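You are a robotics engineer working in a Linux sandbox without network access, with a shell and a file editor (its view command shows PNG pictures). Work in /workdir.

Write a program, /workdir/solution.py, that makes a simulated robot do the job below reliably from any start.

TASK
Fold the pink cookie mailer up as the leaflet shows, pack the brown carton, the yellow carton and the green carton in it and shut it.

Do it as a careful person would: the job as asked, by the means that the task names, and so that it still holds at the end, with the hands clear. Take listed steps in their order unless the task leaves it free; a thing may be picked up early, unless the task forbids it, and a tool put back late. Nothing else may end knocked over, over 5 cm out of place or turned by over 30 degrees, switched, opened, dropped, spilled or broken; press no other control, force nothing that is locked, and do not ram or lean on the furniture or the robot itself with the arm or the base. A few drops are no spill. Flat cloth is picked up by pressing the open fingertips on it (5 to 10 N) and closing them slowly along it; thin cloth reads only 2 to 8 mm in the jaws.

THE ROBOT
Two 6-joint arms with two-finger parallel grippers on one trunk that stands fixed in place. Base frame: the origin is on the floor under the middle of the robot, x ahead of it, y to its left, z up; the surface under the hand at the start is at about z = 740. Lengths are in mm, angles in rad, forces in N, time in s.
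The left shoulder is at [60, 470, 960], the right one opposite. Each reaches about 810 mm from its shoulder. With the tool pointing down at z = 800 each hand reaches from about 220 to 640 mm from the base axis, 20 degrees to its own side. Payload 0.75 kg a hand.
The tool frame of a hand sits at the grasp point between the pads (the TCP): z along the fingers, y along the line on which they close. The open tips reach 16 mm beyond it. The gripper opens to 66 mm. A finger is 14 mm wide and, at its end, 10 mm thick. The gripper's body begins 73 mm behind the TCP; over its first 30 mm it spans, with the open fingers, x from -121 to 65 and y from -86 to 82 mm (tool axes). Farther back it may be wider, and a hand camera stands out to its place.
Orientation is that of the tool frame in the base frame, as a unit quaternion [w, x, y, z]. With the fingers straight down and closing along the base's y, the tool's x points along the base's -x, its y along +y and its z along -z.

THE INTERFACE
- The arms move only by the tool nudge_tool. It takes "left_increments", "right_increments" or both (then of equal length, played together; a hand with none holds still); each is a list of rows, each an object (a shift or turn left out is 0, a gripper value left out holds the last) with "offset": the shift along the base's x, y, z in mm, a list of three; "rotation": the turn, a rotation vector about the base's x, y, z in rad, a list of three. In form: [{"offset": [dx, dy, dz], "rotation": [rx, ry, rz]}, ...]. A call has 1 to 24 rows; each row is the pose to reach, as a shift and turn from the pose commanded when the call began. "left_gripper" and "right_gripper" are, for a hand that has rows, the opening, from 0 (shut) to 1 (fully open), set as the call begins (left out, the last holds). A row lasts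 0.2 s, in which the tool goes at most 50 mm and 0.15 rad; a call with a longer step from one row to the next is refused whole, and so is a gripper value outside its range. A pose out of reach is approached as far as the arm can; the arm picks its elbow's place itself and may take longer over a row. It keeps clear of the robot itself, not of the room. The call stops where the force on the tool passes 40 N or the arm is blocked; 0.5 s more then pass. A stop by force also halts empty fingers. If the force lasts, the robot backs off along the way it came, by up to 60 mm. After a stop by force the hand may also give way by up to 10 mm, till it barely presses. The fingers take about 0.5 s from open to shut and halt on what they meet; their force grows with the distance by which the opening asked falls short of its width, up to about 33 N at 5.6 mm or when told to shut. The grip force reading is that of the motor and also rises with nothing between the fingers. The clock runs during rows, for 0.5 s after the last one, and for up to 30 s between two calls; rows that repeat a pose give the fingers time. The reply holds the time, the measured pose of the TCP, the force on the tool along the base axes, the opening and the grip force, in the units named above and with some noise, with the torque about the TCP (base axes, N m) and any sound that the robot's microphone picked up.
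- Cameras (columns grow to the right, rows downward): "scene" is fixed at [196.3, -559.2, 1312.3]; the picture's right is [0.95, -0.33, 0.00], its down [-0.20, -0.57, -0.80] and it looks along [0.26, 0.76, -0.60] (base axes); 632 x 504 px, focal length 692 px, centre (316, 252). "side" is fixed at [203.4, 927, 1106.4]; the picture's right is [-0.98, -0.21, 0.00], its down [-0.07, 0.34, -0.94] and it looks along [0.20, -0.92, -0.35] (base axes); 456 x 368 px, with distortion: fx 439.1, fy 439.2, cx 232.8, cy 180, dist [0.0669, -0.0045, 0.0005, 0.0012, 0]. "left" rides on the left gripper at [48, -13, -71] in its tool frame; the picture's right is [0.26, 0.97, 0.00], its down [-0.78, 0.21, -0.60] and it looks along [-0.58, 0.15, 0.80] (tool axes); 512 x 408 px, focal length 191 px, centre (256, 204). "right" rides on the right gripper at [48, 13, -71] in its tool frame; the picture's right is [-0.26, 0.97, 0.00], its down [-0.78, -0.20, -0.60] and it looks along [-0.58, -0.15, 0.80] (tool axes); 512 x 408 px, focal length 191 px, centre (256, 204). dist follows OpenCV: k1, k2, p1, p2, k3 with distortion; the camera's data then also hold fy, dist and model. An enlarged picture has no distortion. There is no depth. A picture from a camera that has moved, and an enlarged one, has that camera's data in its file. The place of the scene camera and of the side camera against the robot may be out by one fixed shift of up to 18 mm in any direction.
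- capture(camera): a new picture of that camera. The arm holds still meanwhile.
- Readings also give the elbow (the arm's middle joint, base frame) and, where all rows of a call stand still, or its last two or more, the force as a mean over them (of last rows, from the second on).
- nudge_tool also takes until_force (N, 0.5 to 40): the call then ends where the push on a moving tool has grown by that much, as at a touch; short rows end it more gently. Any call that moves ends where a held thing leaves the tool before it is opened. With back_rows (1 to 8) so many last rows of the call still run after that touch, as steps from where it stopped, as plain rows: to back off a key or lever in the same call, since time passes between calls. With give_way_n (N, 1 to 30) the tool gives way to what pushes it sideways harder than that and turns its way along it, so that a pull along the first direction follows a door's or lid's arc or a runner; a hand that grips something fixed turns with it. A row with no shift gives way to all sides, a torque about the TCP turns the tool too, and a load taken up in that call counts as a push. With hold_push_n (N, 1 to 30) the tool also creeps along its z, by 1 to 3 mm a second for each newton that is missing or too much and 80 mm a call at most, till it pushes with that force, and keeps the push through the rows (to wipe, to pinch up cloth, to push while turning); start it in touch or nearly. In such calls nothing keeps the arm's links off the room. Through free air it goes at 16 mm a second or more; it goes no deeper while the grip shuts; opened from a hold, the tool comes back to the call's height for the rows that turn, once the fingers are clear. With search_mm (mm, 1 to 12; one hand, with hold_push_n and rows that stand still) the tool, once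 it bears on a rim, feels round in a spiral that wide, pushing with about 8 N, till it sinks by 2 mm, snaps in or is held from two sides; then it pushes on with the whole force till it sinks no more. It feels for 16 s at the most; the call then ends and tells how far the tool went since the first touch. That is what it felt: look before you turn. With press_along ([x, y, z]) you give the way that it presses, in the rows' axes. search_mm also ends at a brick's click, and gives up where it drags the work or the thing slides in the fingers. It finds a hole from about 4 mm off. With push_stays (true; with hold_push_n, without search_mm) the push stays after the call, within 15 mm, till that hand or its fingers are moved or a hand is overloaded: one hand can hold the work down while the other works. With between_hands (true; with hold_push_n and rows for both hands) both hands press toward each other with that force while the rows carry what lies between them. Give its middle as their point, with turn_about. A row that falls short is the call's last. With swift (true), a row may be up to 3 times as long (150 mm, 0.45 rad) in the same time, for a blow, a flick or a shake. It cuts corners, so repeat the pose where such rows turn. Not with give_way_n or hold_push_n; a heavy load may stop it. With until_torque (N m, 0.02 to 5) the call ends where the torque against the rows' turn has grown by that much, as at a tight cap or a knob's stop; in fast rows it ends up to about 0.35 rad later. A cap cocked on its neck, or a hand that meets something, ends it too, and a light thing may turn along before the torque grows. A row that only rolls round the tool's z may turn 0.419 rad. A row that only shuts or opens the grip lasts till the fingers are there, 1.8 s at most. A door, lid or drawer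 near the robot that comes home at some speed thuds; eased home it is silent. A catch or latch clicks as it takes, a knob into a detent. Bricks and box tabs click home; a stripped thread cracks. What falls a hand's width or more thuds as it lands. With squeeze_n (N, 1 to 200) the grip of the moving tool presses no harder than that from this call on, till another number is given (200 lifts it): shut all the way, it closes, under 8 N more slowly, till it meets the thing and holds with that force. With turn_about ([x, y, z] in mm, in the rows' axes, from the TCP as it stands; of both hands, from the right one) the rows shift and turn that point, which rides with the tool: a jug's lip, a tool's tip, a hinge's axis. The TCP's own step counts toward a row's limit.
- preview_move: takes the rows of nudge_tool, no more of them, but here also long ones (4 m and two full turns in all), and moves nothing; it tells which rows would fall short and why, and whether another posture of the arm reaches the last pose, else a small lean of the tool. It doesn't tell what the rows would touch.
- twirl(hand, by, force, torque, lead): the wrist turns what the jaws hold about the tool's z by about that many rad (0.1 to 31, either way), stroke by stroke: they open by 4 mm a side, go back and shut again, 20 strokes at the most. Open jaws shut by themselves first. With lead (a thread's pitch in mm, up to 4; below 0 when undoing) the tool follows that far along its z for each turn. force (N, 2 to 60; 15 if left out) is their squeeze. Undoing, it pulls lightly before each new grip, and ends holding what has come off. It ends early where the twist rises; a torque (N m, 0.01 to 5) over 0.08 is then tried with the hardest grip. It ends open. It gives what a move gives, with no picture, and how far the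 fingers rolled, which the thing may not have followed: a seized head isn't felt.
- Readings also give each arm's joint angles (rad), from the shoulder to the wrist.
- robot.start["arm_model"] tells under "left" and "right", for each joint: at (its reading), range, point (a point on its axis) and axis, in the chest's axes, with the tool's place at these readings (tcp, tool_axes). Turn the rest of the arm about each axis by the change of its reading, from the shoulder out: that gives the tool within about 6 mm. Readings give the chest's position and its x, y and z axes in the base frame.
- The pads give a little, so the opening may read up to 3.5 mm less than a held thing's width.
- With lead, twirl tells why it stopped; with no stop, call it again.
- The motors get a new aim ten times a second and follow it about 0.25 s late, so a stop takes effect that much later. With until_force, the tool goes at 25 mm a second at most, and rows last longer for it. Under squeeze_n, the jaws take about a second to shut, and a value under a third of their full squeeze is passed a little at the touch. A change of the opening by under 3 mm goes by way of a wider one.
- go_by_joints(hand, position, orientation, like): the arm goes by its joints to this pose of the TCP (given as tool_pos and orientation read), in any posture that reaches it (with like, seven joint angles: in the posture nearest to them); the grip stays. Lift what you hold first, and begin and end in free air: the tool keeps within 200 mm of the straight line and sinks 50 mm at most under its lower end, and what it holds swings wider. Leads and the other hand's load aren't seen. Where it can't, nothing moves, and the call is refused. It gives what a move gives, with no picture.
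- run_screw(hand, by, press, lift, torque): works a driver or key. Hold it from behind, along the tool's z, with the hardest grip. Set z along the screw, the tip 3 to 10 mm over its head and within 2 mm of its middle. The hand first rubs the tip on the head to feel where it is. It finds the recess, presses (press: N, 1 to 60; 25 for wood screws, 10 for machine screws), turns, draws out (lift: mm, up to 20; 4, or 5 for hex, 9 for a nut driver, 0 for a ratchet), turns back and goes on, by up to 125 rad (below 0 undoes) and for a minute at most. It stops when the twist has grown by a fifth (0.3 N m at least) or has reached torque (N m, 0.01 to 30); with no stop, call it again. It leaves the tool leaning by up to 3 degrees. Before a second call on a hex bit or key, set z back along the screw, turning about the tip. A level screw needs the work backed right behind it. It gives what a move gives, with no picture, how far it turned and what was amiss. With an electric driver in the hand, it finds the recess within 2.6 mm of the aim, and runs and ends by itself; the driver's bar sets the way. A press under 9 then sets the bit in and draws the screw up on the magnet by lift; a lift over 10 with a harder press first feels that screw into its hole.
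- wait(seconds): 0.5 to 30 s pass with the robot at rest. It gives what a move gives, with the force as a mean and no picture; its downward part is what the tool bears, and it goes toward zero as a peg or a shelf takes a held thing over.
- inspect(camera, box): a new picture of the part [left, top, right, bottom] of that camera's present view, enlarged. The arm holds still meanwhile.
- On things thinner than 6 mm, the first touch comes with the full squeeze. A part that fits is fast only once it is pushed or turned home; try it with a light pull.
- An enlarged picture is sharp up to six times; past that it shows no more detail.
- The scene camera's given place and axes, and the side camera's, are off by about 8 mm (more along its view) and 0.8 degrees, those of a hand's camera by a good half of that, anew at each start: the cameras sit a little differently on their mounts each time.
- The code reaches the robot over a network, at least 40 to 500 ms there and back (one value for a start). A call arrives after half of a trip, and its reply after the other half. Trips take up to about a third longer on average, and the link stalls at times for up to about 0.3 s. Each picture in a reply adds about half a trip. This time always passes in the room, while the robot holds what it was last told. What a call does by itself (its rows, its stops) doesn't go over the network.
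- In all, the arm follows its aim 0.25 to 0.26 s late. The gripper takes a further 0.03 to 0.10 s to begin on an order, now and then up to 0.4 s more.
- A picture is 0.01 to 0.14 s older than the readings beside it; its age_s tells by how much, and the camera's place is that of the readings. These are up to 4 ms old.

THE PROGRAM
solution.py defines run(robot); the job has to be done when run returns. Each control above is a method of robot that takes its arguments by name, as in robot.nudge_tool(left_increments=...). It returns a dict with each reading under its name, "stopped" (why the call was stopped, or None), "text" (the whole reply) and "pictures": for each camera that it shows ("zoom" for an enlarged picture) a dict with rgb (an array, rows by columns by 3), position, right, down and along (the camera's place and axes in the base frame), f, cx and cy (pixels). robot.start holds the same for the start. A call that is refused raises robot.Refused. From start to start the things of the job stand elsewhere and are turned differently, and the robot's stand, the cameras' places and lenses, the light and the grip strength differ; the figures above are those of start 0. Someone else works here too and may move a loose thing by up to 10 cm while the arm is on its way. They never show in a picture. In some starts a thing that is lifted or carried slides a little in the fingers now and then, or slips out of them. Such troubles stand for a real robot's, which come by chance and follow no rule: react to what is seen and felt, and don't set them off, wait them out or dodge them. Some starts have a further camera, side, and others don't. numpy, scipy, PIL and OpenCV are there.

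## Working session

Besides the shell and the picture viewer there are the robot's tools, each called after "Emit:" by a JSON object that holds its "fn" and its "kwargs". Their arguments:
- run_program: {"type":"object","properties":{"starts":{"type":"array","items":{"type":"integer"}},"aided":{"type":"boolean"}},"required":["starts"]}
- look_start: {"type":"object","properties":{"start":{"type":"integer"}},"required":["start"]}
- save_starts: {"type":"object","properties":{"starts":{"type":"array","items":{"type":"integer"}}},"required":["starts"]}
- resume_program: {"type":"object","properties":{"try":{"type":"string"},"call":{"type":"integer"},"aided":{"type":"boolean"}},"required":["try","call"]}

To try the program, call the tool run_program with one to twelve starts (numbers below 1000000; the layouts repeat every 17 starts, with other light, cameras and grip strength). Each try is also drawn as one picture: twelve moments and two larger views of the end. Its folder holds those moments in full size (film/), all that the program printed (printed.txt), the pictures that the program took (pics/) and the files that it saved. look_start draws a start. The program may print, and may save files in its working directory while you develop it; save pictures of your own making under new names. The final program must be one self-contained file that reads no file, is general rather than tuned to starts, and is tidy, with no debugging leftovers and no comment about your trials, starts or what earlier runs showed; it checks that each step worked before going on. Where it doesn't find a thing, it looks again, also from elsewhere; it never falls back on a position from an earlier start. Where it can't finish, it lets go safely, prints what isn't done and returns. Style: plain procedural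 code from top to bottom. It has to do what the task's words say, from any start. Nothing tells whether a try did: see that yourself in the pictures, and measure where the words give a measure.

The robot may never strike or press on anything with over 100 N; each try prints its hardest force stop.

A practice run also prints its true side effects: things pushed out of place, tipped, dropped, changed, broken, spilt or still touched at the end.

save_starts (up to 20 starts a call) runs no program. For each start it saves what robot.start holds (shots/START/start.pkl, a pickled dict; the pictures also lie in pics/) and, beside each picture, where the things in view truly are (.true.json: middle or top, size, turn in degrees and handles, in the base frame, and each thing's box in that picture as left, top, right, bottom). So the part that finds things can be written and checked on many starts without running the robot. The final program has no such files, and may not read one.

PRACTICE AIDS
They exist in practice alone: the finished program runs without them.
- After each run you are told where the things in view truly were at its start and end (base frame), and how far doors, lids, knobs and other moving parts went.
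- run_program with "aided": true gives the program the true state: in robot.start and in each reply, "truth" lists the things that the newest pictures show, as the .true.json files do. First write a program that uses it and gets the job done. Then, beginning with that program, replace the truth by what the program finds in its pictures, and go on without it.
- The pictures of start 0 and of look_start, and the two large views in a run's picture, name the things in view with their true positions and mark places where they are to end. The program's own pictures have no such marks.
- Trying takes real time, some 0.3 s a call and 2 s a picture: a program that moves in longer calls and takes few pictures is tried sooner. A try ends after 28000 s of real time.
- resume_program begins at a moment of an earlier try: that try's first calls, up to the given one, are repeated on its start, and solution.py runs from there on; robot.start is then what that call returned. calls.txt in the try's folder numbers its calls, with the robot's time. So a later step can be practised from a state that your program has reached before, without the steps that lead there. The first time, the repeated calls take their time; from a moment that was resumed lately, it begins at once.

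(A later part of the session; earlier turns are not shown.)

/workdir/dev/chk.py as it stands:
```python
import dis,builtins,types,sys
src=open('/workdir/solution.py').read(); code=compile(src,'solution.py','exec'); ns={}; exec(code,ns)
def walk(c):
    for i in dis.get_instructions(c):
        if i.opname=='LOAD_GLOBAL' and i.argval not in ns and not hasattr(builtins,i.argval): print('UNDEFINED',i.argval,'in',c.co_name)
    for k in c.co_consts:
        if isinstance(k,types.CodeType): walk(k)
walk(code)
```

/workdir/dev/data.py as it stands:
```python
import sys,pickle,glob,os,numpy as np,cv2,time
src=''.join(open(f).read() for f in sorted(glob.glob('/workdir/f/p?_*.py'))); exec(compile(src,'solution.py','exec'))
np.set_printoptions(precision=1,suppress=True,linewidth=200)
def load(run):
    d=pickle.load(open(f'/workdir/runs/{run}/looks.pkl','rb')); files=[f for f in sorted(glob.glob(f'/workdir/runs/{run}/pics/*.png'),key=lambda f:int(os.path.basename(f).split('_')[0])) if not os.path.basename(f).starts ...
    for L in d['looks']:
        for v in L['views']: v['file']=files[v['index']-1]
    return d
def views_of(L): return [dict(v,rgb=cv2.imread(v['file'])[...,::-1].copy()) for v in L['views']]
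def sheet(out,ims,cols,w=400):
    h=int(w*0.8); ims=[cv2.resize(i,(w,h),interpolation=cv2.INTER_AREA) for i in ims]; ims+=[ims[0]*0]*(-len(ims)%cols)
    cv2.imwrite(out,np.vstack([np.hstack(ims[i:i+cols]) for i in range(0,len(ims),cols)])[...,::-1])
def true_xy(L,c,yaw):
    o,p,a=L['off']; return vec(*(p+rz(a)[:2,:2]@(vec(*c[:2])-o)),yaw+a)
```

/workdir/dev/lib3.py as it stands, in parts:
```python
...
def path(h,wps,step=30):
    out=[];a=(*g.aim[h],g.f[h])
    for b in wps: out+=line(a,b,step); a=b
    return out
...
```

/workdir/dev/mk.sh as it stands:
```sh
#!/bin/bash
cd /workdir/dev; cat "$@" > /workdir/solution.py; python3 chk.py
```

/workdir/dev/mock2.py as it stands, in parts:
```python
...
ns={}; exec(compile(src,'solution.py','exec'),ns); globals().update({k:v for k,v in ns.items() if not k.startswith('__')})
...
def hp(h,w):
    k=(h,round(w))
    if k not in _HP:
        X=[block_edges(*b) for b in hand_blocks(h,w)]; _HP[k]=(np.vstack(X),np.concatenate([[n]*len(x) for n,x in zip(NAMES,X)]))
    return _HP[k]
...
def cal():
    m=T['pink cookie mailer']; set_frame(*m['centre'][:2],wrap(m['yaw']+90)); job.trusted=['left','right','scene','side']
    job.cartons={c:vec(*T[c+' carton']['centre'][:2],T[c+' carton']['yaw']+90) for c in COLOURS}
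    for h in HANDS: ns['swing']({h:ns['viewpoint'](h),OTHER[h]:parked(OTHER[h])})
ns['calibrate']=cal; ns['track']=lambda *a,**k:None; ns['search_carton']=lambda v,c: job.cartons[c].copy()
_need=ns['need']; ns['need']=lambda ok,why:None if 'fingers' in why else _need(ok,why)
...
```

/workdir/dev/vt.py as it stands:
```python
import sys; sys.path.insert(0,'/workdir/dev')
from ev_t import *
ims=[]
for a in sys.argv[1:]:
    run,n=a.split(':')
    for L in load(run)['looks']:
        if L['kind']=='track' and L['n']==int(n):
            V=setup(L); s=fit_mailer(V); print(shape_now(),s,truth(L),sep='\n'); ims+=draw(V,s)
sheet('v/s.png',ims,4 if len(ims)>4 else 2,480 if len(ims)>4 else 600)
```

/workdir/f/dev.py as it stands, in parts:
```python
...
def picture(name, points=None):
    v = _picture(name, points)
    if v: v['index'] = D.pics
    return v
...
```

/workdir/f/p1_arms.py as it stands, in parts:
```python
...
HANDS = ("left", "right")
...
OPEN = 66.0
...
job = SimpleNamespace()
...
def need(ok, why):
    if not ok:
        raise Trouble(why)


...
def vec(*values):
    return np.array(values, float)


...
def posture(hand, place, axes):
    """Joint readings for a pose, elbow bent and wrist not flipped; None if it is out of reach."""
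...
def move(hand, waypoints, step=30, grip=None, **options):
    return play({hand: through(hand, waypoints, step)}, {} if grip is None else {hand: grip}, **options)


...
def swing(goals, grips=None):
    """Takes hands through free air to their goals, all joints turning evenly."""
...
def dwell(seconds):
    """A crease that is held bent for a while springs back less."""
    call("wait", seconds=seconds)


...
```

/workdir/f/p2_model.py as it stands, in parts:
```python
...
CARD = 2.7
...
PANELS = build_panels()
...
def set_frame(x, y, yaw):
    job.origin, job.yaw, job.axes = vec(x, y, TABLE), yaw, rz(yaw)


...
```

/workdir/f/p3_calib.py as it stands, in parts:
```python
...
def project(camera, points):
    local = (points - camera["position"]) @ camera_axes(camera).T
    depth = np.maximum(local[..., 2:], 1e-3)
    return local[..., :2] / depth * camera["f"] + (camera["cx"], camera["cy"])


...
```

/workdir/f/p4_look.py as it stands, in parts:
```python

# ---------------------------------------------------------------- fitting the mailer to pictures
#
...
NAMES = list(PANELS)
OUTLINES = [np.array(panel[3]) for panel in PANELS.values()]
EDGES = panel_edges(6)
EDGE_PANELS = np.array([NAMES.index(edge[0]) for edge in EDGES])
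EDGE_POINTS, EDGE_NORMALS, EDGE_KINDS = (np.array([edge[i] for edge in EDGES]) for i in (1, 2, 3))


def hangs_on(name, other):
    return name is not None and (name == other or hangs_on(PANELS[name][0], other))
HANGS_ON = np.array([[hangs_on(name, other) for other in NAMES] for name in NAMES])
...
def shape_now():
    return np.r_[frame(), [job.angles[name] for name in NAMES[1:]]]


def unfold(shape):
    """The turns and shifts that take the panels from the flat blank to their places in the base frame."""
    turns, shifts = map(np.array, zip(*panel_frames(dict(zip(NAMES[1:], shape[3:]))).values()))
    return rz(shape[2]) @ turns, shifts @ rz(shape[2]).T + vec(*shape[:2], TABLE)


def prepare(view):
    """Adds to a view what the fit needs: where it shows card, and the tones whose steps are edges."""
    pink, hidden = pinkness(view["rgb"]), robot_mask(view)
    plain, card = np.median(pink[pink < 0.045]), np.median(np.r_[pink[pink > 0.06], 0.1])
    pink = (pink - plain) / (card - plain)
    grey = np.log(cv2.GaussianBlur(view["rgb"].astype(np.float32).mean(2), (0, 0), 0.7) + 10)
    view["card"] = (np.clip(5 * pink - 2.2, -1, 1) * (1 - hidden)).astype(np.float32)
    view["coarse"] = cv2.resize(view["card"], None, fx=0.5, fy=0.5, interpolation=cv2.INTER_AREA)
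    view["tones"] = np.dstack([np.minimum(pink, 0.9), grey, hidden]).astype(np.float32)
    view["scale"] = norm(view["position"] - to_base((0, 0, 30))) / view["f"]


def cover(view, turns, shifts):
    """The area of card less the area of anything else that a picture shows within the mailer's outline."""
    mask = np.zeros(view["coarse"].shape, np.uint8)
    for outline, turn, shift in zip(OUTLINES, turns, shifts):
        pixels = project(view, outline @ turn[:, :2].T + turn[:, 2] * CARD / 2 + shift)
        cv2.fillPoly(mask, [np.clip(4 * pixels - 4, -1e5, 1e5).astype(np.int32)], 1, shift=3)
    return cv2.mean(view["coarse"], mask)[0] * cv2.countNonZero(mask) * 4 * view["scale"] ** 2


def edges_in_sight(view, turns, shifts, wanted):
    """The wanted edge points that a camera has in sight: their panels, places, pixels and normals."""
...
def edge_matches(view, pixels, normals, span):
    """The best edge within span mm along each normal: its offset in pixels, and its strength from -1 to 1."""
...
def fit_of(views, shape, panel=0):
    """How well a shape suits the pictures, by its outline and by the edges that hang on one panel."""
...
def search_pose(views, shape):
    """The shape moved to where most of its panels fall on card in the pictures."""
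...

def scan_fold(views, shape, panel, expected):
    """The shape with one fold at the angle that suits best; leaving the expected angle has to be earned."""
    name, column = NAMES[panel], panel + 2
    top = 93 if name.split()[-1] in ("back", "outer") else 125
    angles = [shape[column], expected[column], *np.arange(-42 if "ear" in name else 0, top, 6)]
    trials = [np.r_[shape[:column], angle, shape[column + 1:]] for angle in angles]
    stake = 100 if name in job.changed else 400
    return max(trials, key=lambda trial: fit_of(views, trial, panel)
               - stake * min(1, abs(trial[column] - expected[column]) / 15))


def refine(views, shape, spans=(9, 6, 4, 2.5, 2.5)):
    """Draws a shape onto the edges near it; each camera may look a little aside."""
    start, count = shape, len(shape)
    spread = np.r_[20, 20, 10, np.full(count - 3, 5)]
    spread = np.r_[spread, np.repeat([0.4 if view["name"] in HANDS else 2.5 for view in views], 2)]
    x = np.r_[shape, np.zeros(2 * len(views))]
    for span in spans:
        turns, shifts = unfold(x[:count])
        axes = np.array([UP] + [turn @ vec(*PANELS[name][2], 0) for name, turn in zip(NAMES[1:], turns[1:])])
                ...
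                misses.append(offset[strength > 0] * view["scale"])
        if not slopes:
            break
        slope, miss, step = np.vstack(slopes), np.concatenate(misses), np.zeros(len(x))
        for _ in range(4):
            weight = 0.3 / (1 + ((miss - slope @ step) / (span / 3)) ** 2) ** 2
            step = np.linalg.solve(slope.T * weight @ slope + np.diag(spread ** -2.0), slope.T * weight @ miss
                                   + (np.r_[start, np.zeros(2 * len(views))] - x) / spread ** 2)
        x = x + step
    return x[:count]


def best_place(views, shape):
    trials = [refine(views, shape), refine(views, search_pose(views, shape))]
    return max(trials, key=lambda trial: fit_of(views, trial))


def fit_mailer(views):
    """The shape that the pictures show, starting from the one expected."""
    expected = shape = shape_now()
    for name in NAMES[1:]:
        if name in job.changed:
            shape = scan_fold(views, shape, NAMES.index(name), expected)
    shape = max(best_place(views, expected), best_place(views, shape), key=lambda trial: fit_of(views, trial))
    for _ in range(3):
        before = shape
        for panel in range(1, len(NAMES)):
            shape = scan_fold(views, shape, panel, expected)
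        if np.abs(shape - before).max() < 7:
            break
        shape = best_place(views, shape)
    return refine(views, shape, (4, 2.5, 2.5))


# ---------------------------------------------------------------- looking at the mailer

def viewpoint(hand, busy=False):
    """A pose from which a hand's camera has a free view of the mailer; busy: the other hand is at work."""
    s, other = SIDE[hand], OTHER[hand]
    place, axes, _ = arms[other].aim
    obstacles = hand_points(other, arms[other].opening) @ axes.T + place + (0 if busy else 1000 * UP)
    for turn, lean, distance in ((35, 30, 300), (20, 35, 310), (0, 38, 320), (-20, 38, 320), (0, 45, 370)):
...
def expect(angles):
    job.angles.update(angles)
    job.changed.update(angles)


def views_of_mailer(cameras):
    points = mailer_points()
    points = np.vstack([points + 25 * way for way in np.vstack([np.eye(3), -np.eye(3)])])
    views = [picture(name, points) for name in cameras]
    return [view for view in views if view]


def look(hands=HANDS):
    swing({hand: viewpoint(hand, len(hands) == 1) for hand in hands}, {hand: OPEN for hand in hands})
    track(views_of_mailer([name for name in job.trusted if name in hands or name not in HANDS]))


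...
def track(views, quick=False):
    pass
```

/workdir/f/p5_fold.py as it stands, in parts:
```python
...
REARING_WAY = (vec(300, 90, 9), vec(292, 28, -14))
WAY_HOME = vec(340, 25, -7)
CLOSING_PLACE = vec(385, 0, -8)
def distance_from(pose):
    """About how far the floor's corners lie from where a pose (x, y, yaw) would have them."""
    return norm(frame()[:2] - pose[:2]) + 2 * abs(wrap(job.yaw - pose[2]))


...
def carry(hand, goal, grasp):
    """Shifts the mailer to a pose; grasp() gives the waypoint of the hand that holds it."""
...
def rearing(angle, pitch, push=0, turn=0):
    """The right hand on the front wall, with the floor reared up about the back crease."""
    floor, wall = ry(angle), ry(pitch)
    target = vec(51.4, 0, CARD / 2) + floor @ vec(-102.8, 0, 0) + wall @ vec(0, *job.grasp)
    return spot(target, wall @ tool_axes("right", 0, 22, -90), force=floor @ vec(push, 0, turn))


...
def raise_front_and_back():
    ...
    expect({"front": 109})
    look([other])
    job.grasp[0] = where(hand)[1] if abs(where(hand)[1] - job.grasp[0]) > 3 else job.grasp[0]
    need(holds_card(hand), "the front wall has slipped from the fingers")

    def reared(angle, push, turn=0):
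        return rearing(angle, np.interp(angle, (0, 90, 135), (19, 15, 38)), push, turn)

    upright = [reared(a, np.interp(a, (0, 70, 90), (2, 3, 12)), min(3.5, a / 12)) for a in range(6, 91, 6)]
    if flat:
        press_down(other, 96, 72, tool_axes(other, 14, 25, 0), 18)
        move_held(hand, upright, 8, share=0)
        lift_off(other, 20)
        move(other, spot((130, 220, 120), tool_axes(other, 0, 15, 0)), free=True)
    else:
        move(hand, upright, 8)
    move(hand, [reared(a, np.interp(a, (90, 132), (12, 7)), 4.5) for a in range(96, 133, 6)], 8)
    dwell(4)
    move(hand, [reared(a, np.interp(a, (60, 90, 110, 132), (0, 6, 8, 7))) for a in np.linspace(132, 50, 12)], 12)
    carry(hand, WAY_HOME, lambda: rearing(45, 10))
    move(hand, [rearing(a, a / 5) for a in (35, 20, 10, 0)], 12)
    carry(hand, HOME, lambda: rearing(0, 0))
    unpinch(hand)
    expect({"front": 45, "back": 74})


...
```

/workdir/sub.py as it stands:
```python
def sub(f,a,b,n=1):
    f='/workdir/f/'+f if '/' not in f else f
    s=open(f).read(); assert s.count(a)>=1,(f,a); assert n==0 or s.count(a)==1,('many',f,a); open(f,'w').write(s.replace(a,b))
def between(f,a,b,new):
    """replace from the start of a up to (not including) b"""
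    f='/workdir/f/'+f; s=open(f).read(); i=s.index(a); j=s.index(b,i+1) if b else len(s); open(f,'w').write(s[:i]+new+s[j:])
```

View /workdir/v/s.png

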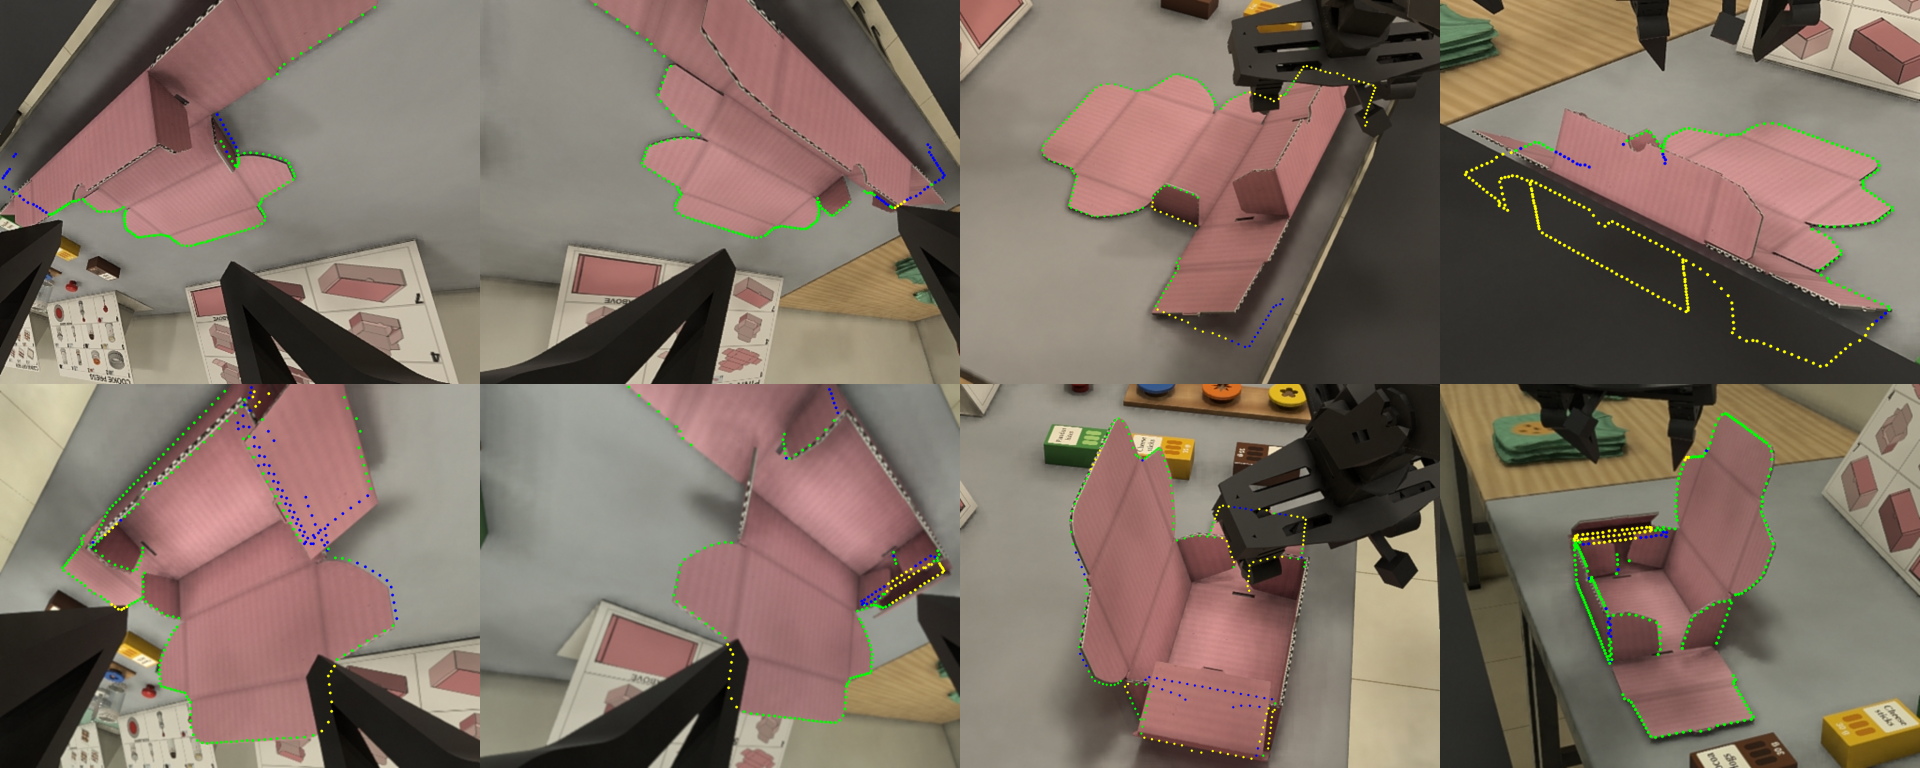

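```bash
cd /workdir; python3 - <<'E'
from sub import *
f='p4_look.py'
sub(f,'OUTLINES = [np.array(panel[3]) for panel in PANELS.values()]\n','''OUTLINES = [np.array(panel[3]) for panel in PANELS.values()]
CORNERS = np.array([(*corner, CARD / 2) for outline in OUTLINES for corner in outline])
CORNER_PANELS = np.array([i for i, outline in enumerate(OUTLINES) for _ in outline])
FOLD_RANGES = np.array([(-45 if "ear" in name else -3, 93 if name.split()[-1] in ("back", "outer") else 125)
                        for name in NAMES])
ROLLS = ((0, 0), (15, 8), (33, 68), (55, 25), (50, 95), (70, 110), (92, 87), (97, 45))
''')
sub(f,'''    pink = (pink - plain) / (card - plain)
''','''    pink = (pink - plain) / (card - plain)
    hidden *= cv2.blur(pink, (3, 3)) < 0.45
''')
between(f,'    for outline, turn, shift in zip(OUTLINES, turns, shifts):','    return cv2.mean','''    pixels = project(view, np.einsum("nij,nj->ni", turns[CORNER_PANELS], CORNERS) + shifts[CORNER_PANELS])
    pixels = np.clip(4 * pixels - 4, -1e5, 1e5).astype(np.int32)
    for panel in range(len(NAMES)):
        cv2.fillPoly(mask, [pixels[CORNER_PANELS == panel]], 1, shift=3)
''')
between(f,'def scan_fold','def refine','''def scan_fold(views, shape, panel, expected, whole_side=False):
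    """The shape with one fold at the angle that suits best; leaving the expected angle has to be earned."""
    folds = slice(panel + 2, panel + (5 if whole_side else 3))
    if whole_side:
        angles = [(outer, *roll) for outer in (0, 15, 30, 41, 48, 55, 70, 90) for roll in ROLLS]
    else:
        angles = np.arange(*FOLD_RANGES[panel], 6)
    trials = [np.r_[shape[:folds.start], a, shape[folds.stop:]] for a in (shape[folds], expected[folds], *angles)]
    stake = 100 if NAMES[panel] in job.changed else 400
    return max(trials, key=lambda trial: fit_of(views, trial, panel)
               - stake * min(1, np.abs(trial - expected)[folds].max() / 15))


def support(views, shape):
    """For each panel: how many points of its edges and of those that hang on it do show, and how many don't."""
    turns, shifts = unfold(shape)
    shown, missing = np.zeros((2, len(NAMES)))
    for view in views:
        panels, _, pixels, normals = edges_in_sight(view, turns, shifts, EDGE_PANELS >= 0)
        if len(panels):
            strength = edge_matches(view, pixels, normals, 3)[1]
            shown += (strength > 0) @ HANGS_ON[panels].astype(int)
            missing += (strength < 0) @ HANGS_ON[panels].astype(int)
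    return shown, missing


''')
sub(f,'''        x = x + step
''','''        x = x + step
        x[3:count] = np.clip(x[3:count], *FOLD_RANGES[1:].T)
''')
between(f,'def best_place','# ------------------------------------------------','''def best_place(views, shape):
    """The shape refined where it is, or at another place if it suits badly there."""
    trials = [refine(views, shape)]
    shown, missing = support(views, trials[0])
    if shown[0] < 4 * missing[0] + 20:
        trials.append(refine(views, search_pose(views, shape)))
    return max(trials, key=lambda trial: fit_of(views, trial))


def fit_mailer(views):
    """The shape that the pictures show, starting from the one expected."""
    expected = shape_now()
    shape = best_place(views, expected)
    for turn in range(3):
        before = shape
        for panel, name in list(enumerate(NAMES))[1:]:
            if panel == 1 or shape is not judged:
                judged, (shown, missing) = shape, support(views, shape)
            if missing[panel] > 0.3 * shown[panel] + 2 or name in job.changed and turn == 0:
                if name.endswith("outer"):
                    shape = scan_fold(views, shape, panel, expected, whole_side=True)
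                shape = scan_fold(views, shape, panel, expected)
        if np.abs(shape - before).max() < 4:
            break
        shape = best_place(views, shape)
    return refine(views, shape, (4, 2.5, 2.5))


''')
sub(f,'''        before = shape
        for panel, name in list(enumerate(NAMES))[1:]:
            if panel == 1 or shape is not judged:
                judged, (shown, missing) = shape, support(views, shape)
''','''        before = shape
        shown, missing = support(views, shape)
        for panel, name in list(enumerate(NAMES))[1:]:
''')
sub(f,'''                shape = scan_fold(views, shape, panel, expected)
''','''                shape = scan_fold(views, shape, panel, expected)
                shown, missing = support(views, shape)
''')
E
time python3 dev/ev_t.py '103_start*' 2>&1 | tail -60 | cut -c1-200
```

```text
t0 330 shut_side le 3 lfe 52/89, lt 103/55, li 9/93
t0 359 shut_side le 4 back? 73<-86
t0 392 shut_side le 4 lfe 48/84
103_start0 19 bias [-1.  -0.7 -0.3] time 1.8
t1 357 shut_side le 3 lbe 114/89, lt 100/53, li 45/95
t1 385 shut_side le 4 lfe 0/86, back? 73<-86
103_start1 22 bias [2.  1.  0.3] time 1.1
12 203 raise_front_ 4 back? 36<-74
12 221 crease_front 4 back? 36<-74
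12 273 raise_front_ 3 x 291/283, lbe 93/83
12 282 raise_front_ 4 x 271/278, lfe 3/89, back? 1<-34
103_start12 14 bias [ 0.7 -1.6  0.3] time 2.6
13 279 fold_ears ri 3 rfe 82/-10
13 323 shut_side le 3 lt 94/57, li 21/91
13 354 shut_side le 4 x 357/351, lfe 23/85, lbe 64/80, li 104/67, rfe -3/84, front? 77<-90
13 370 fold_ears ri 4 lfe 6/85, lbe 69/82
13 427 shut_side le 4 lt 50/67, li 25/7
103_start13 23 bias [ 0.4  1.  -0.2] time 2.2
16 349 shut_side le 3 lbe 107/89, lt 97/55, li 4/92
16 378 shut_side le 4 lbe 111/86, lt 62/33, li 38/68, back? 74<-86
103_start16 18 bias [-1.9 -0.2 -0.5] time 1.6
t7 337 shut_side le 4 back? 72<-86
103_start7 18 bias [ 0.1 -0.1  0. ] time 0.9
t8 303 shut_side le 3 lbe 107/89
t8 330 shut_side le 4 lbe 40/82, li 85/69, back? 72<-86
103_start8 17 bias [1.6 0.2 0.1] time 1.1
t9 340 shut_side le 4 lbe 41/81, back? 72<-86
103_start9 18 bias [ 0.2  0.  -0.4] time 1.0
p90 {'x': 1.9, 'y': 1.6, 'yaw': 0.5, 'front': 1.7, 'back': 1.9, 'lid': 1.0, 'tuck': 2.3, 'lfe': 3.9, 'lbe': 3.4, 'lw': 1.7, 'lo': 2.0, 'lt': 5.2, 'li': 10.6, 'rfe': 2.5, 'rbe': 2.1, 'rw': 1.4, 'ro': 2
real	2m13.619s
user	4m16.590s
sys	0m3.241s
```

```bash
cd /workdir; python3 - <<'E'
from sub import *
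f='p4_look.py'
sub(f,'''            if missing[panel] > 0.3''','''            if "ear" in name and shape[NAMES.index(name.split()[0] + " outer") + 2] > 30:
                shape[panel + 2] = expected[panel + 2]
            elif missing[panel] > 0.3''')
sub(f,'        before = shape\n','        before = shape.copy()\n')
between(f,'def look(hands=HANDS):',None,'''def track(views):
    """Takes the mailer's shape from the pictures; tells whether they show it well, and about where expected."""
    for view in views:
        prepare(view)
    shape = fit_mailer(views)
    shown, missing = support(views, shape)
    if shown[0] < 1.5 * missing[0] + 40:
        return False
    near = distance_from(shape[:3]) < 45
    set_frame(*shape[:3])
    job.angles.update(zip(NAMES[1:], shape[3:]))
    if near:
        job.changed = set()
    return near


def look(hands=HANDS):
    """Finds how the mailer stands; where it isn't found, the next pictures take in the whole table."""
    cameras = [name for name in job.trusted if name in hands or name not in HANDS]
    for turn in range(4):
        swing({hand: viewpoint(hand, len(hands) == 1) for hand in hands}, {hand: OPEN for hand in hands})
        if track([picture(name) for name in cameras] if turn % 2 else views_of_mailer(cameras)):
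            return
    need(False, "the mailer isn't to be seen as expected")


def confirm(hand):
    """A quick look that the mailer hasn't been moved while the hand was on its way."""
    views = views_of_mailer([hand, "scene"])
    for view in views:
        prepare(view)
    shape = best_place(views, shape_now())
    shown, missing = support(views, shape)
    need(distance_from(shape[:3]) < 14 or shown[0] < 3 * missing[0] + 40, "the mailer has been moved")
''')
f='p5_fold.py'
sub(f,'WAY_HOME = vec','REARING_TOP, REARING_WAIT = 146, 12\nWAY_HOME = vec')
sub(f,'np.interp(angle, (0, 90, 135), (19, 15, 38))','np.interp(angle, (0, 90, 150), (19, 15, 45))')
sub(f,'(0, 70, 90), (2, 3, 12))','(0, 70, 90), (2, 4, 17))')
between(f,'    move(hand, [reared(a, np.interp(a, (90, 132)','    carry(hand, WAY_HOME','''    move(hand, [reared(a, np.interp(a, (90, 110, 150), (17, 12, 5)), 4.5) for a in np.linspace(96, REARING_TOP, 10)], 8)
    dwell(REARING_WAIT)
    move(hand, [reared(a, np.interp(a, (70, 90, 110, 150), (0, 6, 8, 5))) for a in np.linspace(REARING_TOP, 50, 14)], 12)
''')
sub(f,'expect({"front": 45, "back": 74})','expect({"front": 33, "back": 80})')
sub('dev/mock2.py',"ns['track']=lambda *a,**k:None;","ns['track']=lambda *a,**k:True; ns['confirm']=lambda h:None;")
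E
cat > /tmp/q.py <<'E'
import sys; sys.argv=['x']; sys.path.insert(0,'/workdir/dev')
import mock2; from mock2 import *
ns['set_up'](r); job.carrying=False; job.angles={n:0. for n in PANELS if n!='floor'}; job.changed=set(); cal(); job.cartons={}
set_frame(292,28,-14); job.grasp=vec(-60,27)
for a in (90,120,132,140,146,152):
  for p in (np.interp(a,(0,90,150),(19,15,45)),)+((30,55) if a==146 else ()):
    w=rearing(a,p); q=posture('right',*w[:2]); X=hp('right',0)[0]@w[1].T+w[0]; d=556+(X[:,2]-740)*.25-X[:,0]
    print(a,round(p),np.round(q,2).tolist() if q is not None else None,'minz',round(X[hp('right',0)[1]!='tip'][:,2].min()-740),'leaflet',round((d+(X[:,1]<-10)*99).min()),round(d.min()))
E
python3 /tmp/q.py; grep -n -B12 -A3 "isn't in" runs/103_start7/trace.txt | head -0; awk '/==== set_aside/{c++} c==1' runs/103_start7/trace.txt | grep -v "picture:" | cut -c1-150 | head -14; python3 dev/vt.py 103_start13:279
```

```text
90 15 [0.83, 0.46, 1.59, 0.51, 0.92, -0.72] minz 135 leaflet 213 172
120 30 [0.65, 0.7, 1.3, 0.68, 1.23, -0.84] minz 115 leaflet 123 83
132 36 [0.6, 0.82, 1.16, 0.74, 1.35, -0.85] minz 99 leaflet 122 51
140 40 [0.57, 0.92, 1.05, 0.77, 1.43, -0.84] minz 87 leaflet 130 31
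146 43 [0.55, 0.99, 0.97, 0.8, 1.48, -0.83] minz 76 leaflet 117 18
146 30 [0.6, 0.83, 1.18, 0.68, 1.26, -0.88] minz 83 leaflet 119 42
146 55 [0.51, 1.17, 0.73, 0.92, 1.69, -0.72] minz 49 leaflet 75 -24
152 45 [0.53, 1.05, 0.89, 0.81, 1.53, -0.81] minz 62 leaflet 102 3
==== set_aside green yellow
55 t120 take_carton:1521<set_aside:1563 l tip[100.1 208.2 249.8] err[-0.6 -0.6  3.8] F[ 3.4 -1.2  1.5] w66.2 r tip[ 216.1 -327.1  156.2] err[-0.4  0.9
56 t120 take_carton:1522<set_aside:1563 r tip[ 216.  -327.2  131.6] err[-0.5  0.8  6.6] F[1.  2.1 1.9] w65.8 
58 t122 take_carton:1524<set_aside:1563 r tip[ 214.  -328.9   45.3] err[-0.5 -0.5  5.3] F[2.3 0.9 1.7] w56.1 
59 t124 settle:380<take_carton:1525 r tip[ 214.9 -328.5   40.6] err[ 0.5 -0.   0.6] F[1.7 1.  2. ] w56.1 
60 t126 take_carton:1526<set_aside:1563 r tip[ 214.5 -328.3   16.4] err[0.  0.1 1.4] F[1.7 0.9 1.1] w56.1 
61 t127 take_carton:1528<set_aside:1563 r tip[ 213.  -328.2   14. ] err[-1.4  0.3 -1.1] F[1.6 0.7 6.4] w38.7 
62 t128 take_carton:1529<set_aside:1563 r tip[ 213.4 -328.    15. ] err[-1.   0.4  0. ] F[ 2.6 -0.1  7.5] w38.7 
63 t129 take_carton:1532<set_aside:1563 r tip[ 213.5 -328.4   83.5] err[-0.9  0.1 -1.5] F[-1.  -0.7 -3.4] w38.7 
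64 t131 set_aside:1565 r tip[ 129.1 -388.2   86.2] err[1.4 2.2 1.2] F[ 5.   2.1 -1.6] w38.7 
65 t132 set_aside:1566 r tip[ 126.2 -389.9   28.1] err[-1.6  0.6  1.1] F[1.  0.2 2.2] w38.7 
66 t133 set_aside:1567 r tip[ 126.3 -390.8   16.9] err[-1.5 -0.3  0.9] F[0.7 2.  1.9] w38.7 
67 t134 release_carton:1538<set_aside:1568 r tip[ 124.8 -391.4   13.9] err[-2.9 -0.9 -2.1] F[-1.2 -0.7  1.2] w56.0 
68 t136 set_aside:1569 r tip[ 127.8 -391.2  150.5] err[-0.  -0.7  0.5] F[-0.7 -1.1 -2.6] w56.0 
[375.   20.    0.   87.4  65.2   0.1  -0.   85.1  81.9   0.8   0.1   0.5  -0.  -10.3   0.5   0.5   0.3  -0.1   0.1]
[378.3  22.   -0.1  91.1  67.4   0.3   1.7  81.7  77.2   1.5  -0.    1.1  -0.3  81.8   1.6   3.7   2.7  -1.1  -2.1]
[377.7  20.2  -0.1  89.5  68.2   0.    nan  85.1  81.9   0.8   0.2   0.4  -0.  -10.3   nan   nan   0.3   nan   nan]
```

View /workdir/v/s.png

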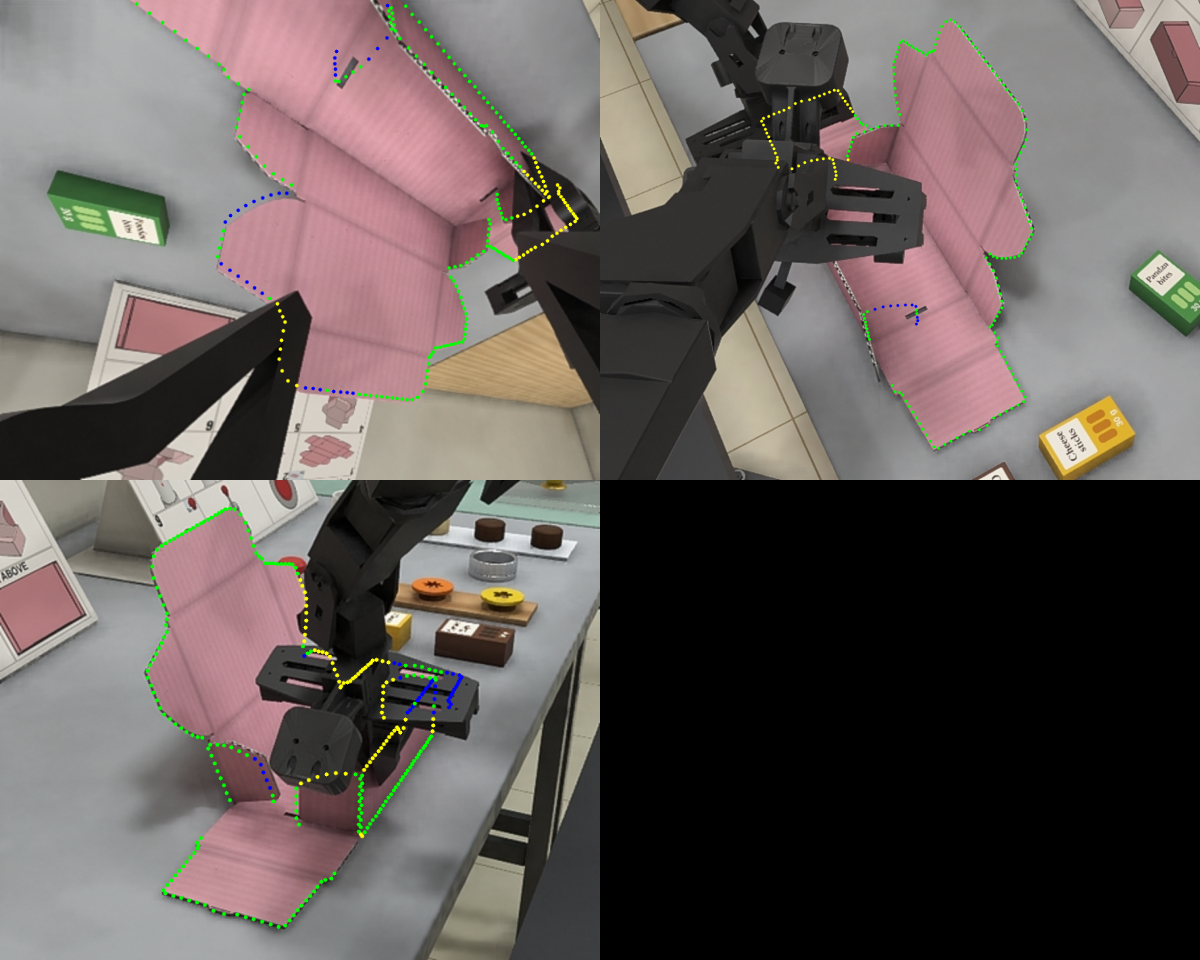

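```bash
cd /workdir && ls f dev && wc -l f/*.py && cat f/dev.py && cat mk.sh
```

```text
dev:
an.py
an10.py
an11.py
an12.py
an13.py
an14.py
an2.py
an3.py
an4.py
an5.py
an6.py
an7.py
an8.py
an9.py
cal.pkl
cal2.py
chk.py
col1.py
coll.py
data.py
e.py
ev_c.py
ev_t.py
ex.py
fit0.py
geo.py
lib0.py
lib1.py
lib2.py
lib3.py
m2.py
mk.sh
mock.py
mock2.py
model.py
o1.py
o2.py
opt.py
outl.py
scan1.py
sh.py
sh.sh
sheet.py
st.py
st2.py
st3.py
st4.py
st5.py
top.py
top2.py
top3.py
util.py
vb.py
vis1.py
vt.py
vt.sh

f:
dev.py
p1_arms.py
p2_model.py
p3_calib.py
p4_look.py
p4_mcartons.py
p5_fold.py
p6_pack.py
p7_shut.py
p8_run.py
  105 f/dev.py
  397 f/p1_arms.py
  166 f/p2_model.py
  330 f/p3_calib.py
  293 f/p4_look.py
  122 f/p4_mcartons.py
  402 f/p5_fold.py
  139 f/p6_pack.py
  194 f/p7_shut.py
   76 f/p8_run.py
 2224 total


# ================= DEV =================
MAXTRY = 3
import pickle, sys, time, traceback
np.set_printoptions(precision=1, suppress=True, linewidth=200)
D = SimpleNamespace(n=0, T={}, pics=0, looks=[], step='', seen={}, off=None, calls=[], fmax=0, t0=time.time())
TN = {'front': 'front wall', 'back': 'back wall', 'lid': 'lid', 'tuck': 'tuck flap'}
for _h in HANDS:
    TN.update({f'{_h} {a}': f'{_h} {b}' for a, b in (('front ear', 'front ear'), ('back ear', 'back ear'), ('wing', 'lid wing'), ('outer', 'outer wall'), ('top', 'wall top'), ('inner', 'inner wall'))})
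def short(k): return ''.join(w[0] for w in k.split()) if ' ' in k else k
def note(reply):
    for x in reply.get('truth') or []: D.T[x['name'].replace('pink cookie mailer ', '')] = dict(x, n=D.pics)
_call = call
def call(control, **arguments):
    D.n += 1
    r = _call(control, **arguments)
    if r.get('pictures'): D.pics += 1; note(r)
    if 'left_tool_pos' in r:
        f = sys._getframe(1); names = []
        while f and len(names) < 7: names.append(f'{f.f_code.co_name}:{f.f_lineno}'); f = f.f_back
        names = [x for x in names if x.split(':')[0] not in ('send', 'play', 'move', 'move_both', 'set_grip', 'swing', 'move_held', 'attempt', '_attempt', 'run', '_run')]
        x = ' | '.join(l for l in r['text'].split('\n') if l and not l.startswith(('t:', 'left_', 'right_', 'chest', 'left joints', 'right joints', 'stops so')))
        s = f'{D.n} t{r["t"]:.0f} {"<".join(names[:2])} '
        if hasattr(job, 'origin'):
            for h in HANDS:
                if h + '_increments' in arguments:
                    s += f'{h[0]} tip{where(h)} err{(measured(h)[0] - arms[h].aim[0]) @ job.axes} F{np.array(r[h + "_contact_force"]) @ job.axes} w{width(h)} '
        D.calls.append(s + x[:200])
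        if r['stopped'] and 'left the tool' not in r['stopped'] or 'out of reach' in x: print('   STOP', s[:60], x[x.find('reach') + 36:][:90] if 'reach' in x else '')
    return r
_picture = picture
def picture(name, points=None):
    v = _picture(name, points)
    if v: v['index'] = D.pics
    return v
def true_xy(c, yaw):
    o, p, a = D.off
    return vec(*(p + rz(a)[:2, :2] @ (vec(*c[:2]) - o)), yaw + a)
def true_frame():
    m = D.T['pink cookie mailer']; p = true_xy(m['centre'], m['yaw'] + 90); p[2] = wrap(p[2]); return p
def record(kind, views, **more):
    D.looks.append(dict(kind=kind, step=D.step, n=D.n, caller=[f.name for f in traceback.extract_stack()[-6:-2]], views=[{k: v for k, v in w.items() if k not in ('rgb', 'pink', 'hidden') and not k.startswith('_')} for w in views],
        frame=frame(), angles=dict(job.angles), changed=set(job.changed), cartons={k: v.copy() for k, v in job.cartons.items()}, T=dict(D.T), off=D.off,
        hands={h: (*measured(h), width(h), read_joints(h)) for h in HANDS}, **more))
def fresh(name, views): return name in D.T and views and D.T[name]['n'] >= min(v['index'] for v in views)
def state():
    return ' '.join(f'{short(k)}={a:.0f}' for k, a in job.angles.items() if abs(a) > 2.5) + f' {frame()}'
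_track, _search_carton = track, search_carton
def track(views, quick=False):
    record('track', views, quick=quick)
    if VISION: return _track(views, quick)
    if fresh('pink cookie mailer', views):
        d = distance_from(true_frame())
        if d > 25: print(f'   {D.n} jump {frame()} -> {true_frame()} quick={quick}')
        need(not quick or d < 12, 'the mailer has moved')
        if not quick: set_frame(*true_frame())
    if not quick:
        for k, t in TN.items():
            if fresh(t, views): job.angles[k] = D.T[t]['now']
        job.changed = set()
    D.calls.append('      ' + state())
def search_carton(views, c):
    record('cartons', views, colours=[c])
    p = _search_carton(views, c)
    if fresh(c + ' carton', views) and D.off:
        t = D.T[c + ' carton']; q = true_xy(t['centre'], t['yaw'] + 90)
        bad = p is None or norm(p[:2] - q[:2]) > 12 or abs(wrap(p[2] - q[2], 180)) > 10
        if bad or t['tilt'] > 3: print(f'   {D.n} {c} seen {p} true {q} z {t["centre"][2]} tilt {t["tilt"]}')
        if bad and not VISION: return q
    return p
_calibrate = calibrate
def calibrate():
    if RESUME: return
    _calibrate(); m = D.T.get('pink cookie mailer')
    if m:
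        D.off = (vec(*m['centre'][:2]), frame()[:2], wrap(job.yaw - m['yaw'] - 90))
        print('cal', D.n, job.reading['t'], frame(), 'off', D.off[1] - D.off[0], round(D.off[2], 1), job.trusted)
def dump():
    pickle.dump(dict(looks=D.looks, arms=arms, cameras={k: {a: b for a, b in v.items() if a != 'rgb'} for k, v in job.cameras.items()}), open('looks.pkl', 'wb')); open('trace.txt', 'w').write('\n'.join(D.calls) + '\n')
_attempt = attempt
def attempt(step, *a):
    D.step = step.__name__ + ''.join(' ' + str(x) for x in a)
    pickle.dump((dict((k, v) for k, v in vars(job).items() if k not in ('robot', 'reading')), arms, {k: v for k, v in vars(D).items() if k not in ('looks', 'calls', 'resumed')}), open(f'state_{D.n}.pkl', 'wb'))
    if step not in (set_aside,): print(f'{D.n} t{job.reading["t"]:.0f} {D.step.replace("raise_front_and_back", "rfb")} | {state()}')
    D.calls.append('==== ' + D.step); D.seen[D.step] = D.seen.get(D.step, 0) + 1
    if STOP and D.step.startswith(STOP) or D.seen[D.step] > MAXTRY: raise SystemExit
    _attempt(step, *a)
_set_up = set_up
def set_up(robot):
    if not RESUME: note(robot.start); return _set_up(robot)
    job.robot, job.reading = robot, robot.start
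_find_cartons = find_cartons
def find_cartons():
    if RESUME and not hasattr(D, 'resumed'):
        j, a, d = pickle.load(open(RESUME, 'rb')); vars(job).update(j); arms.update(a); vars(D).update(d); D.resumed = True; D.pics = 0; D.seen = {}; D.t0 = time.time()
        for t in D.T.values(): t['n'] = -1
        return
    _find_cartons()
_run = run
def run(robot):
    try: _run(robot)
    except SystemExit: pass
    except Exception: print(traceback.format_exc()[-900:])
    print(f'END {D.n} t{job.reading["t"]:.0f} real {time.strftime("%H:%M", time.gmtime(D.t0))}+{time.time() - D.t0:.0f} pics {D.pics} | {state() if hasattr(job, "origin") else ""}'); dump()
#!/bin/bash
# mk.sh [VISION=0/1] [RESUME path or -] [STOP step]   ;  mk.sh final
cd /workdir; cat f/p?_*.py > solution.py
if [ "$1" != final ]; then
  R=None; [ -n "$2" ] && [ "$2" != - ] && R="'/workdir/runs/$2'"
  echo -e "\nVISION, RESUME, STOP = ${1:-0}, $R, '$3'" >> solution.py; cat f/dev.py >> solution.py
fi
python3 dev/chk.py
```

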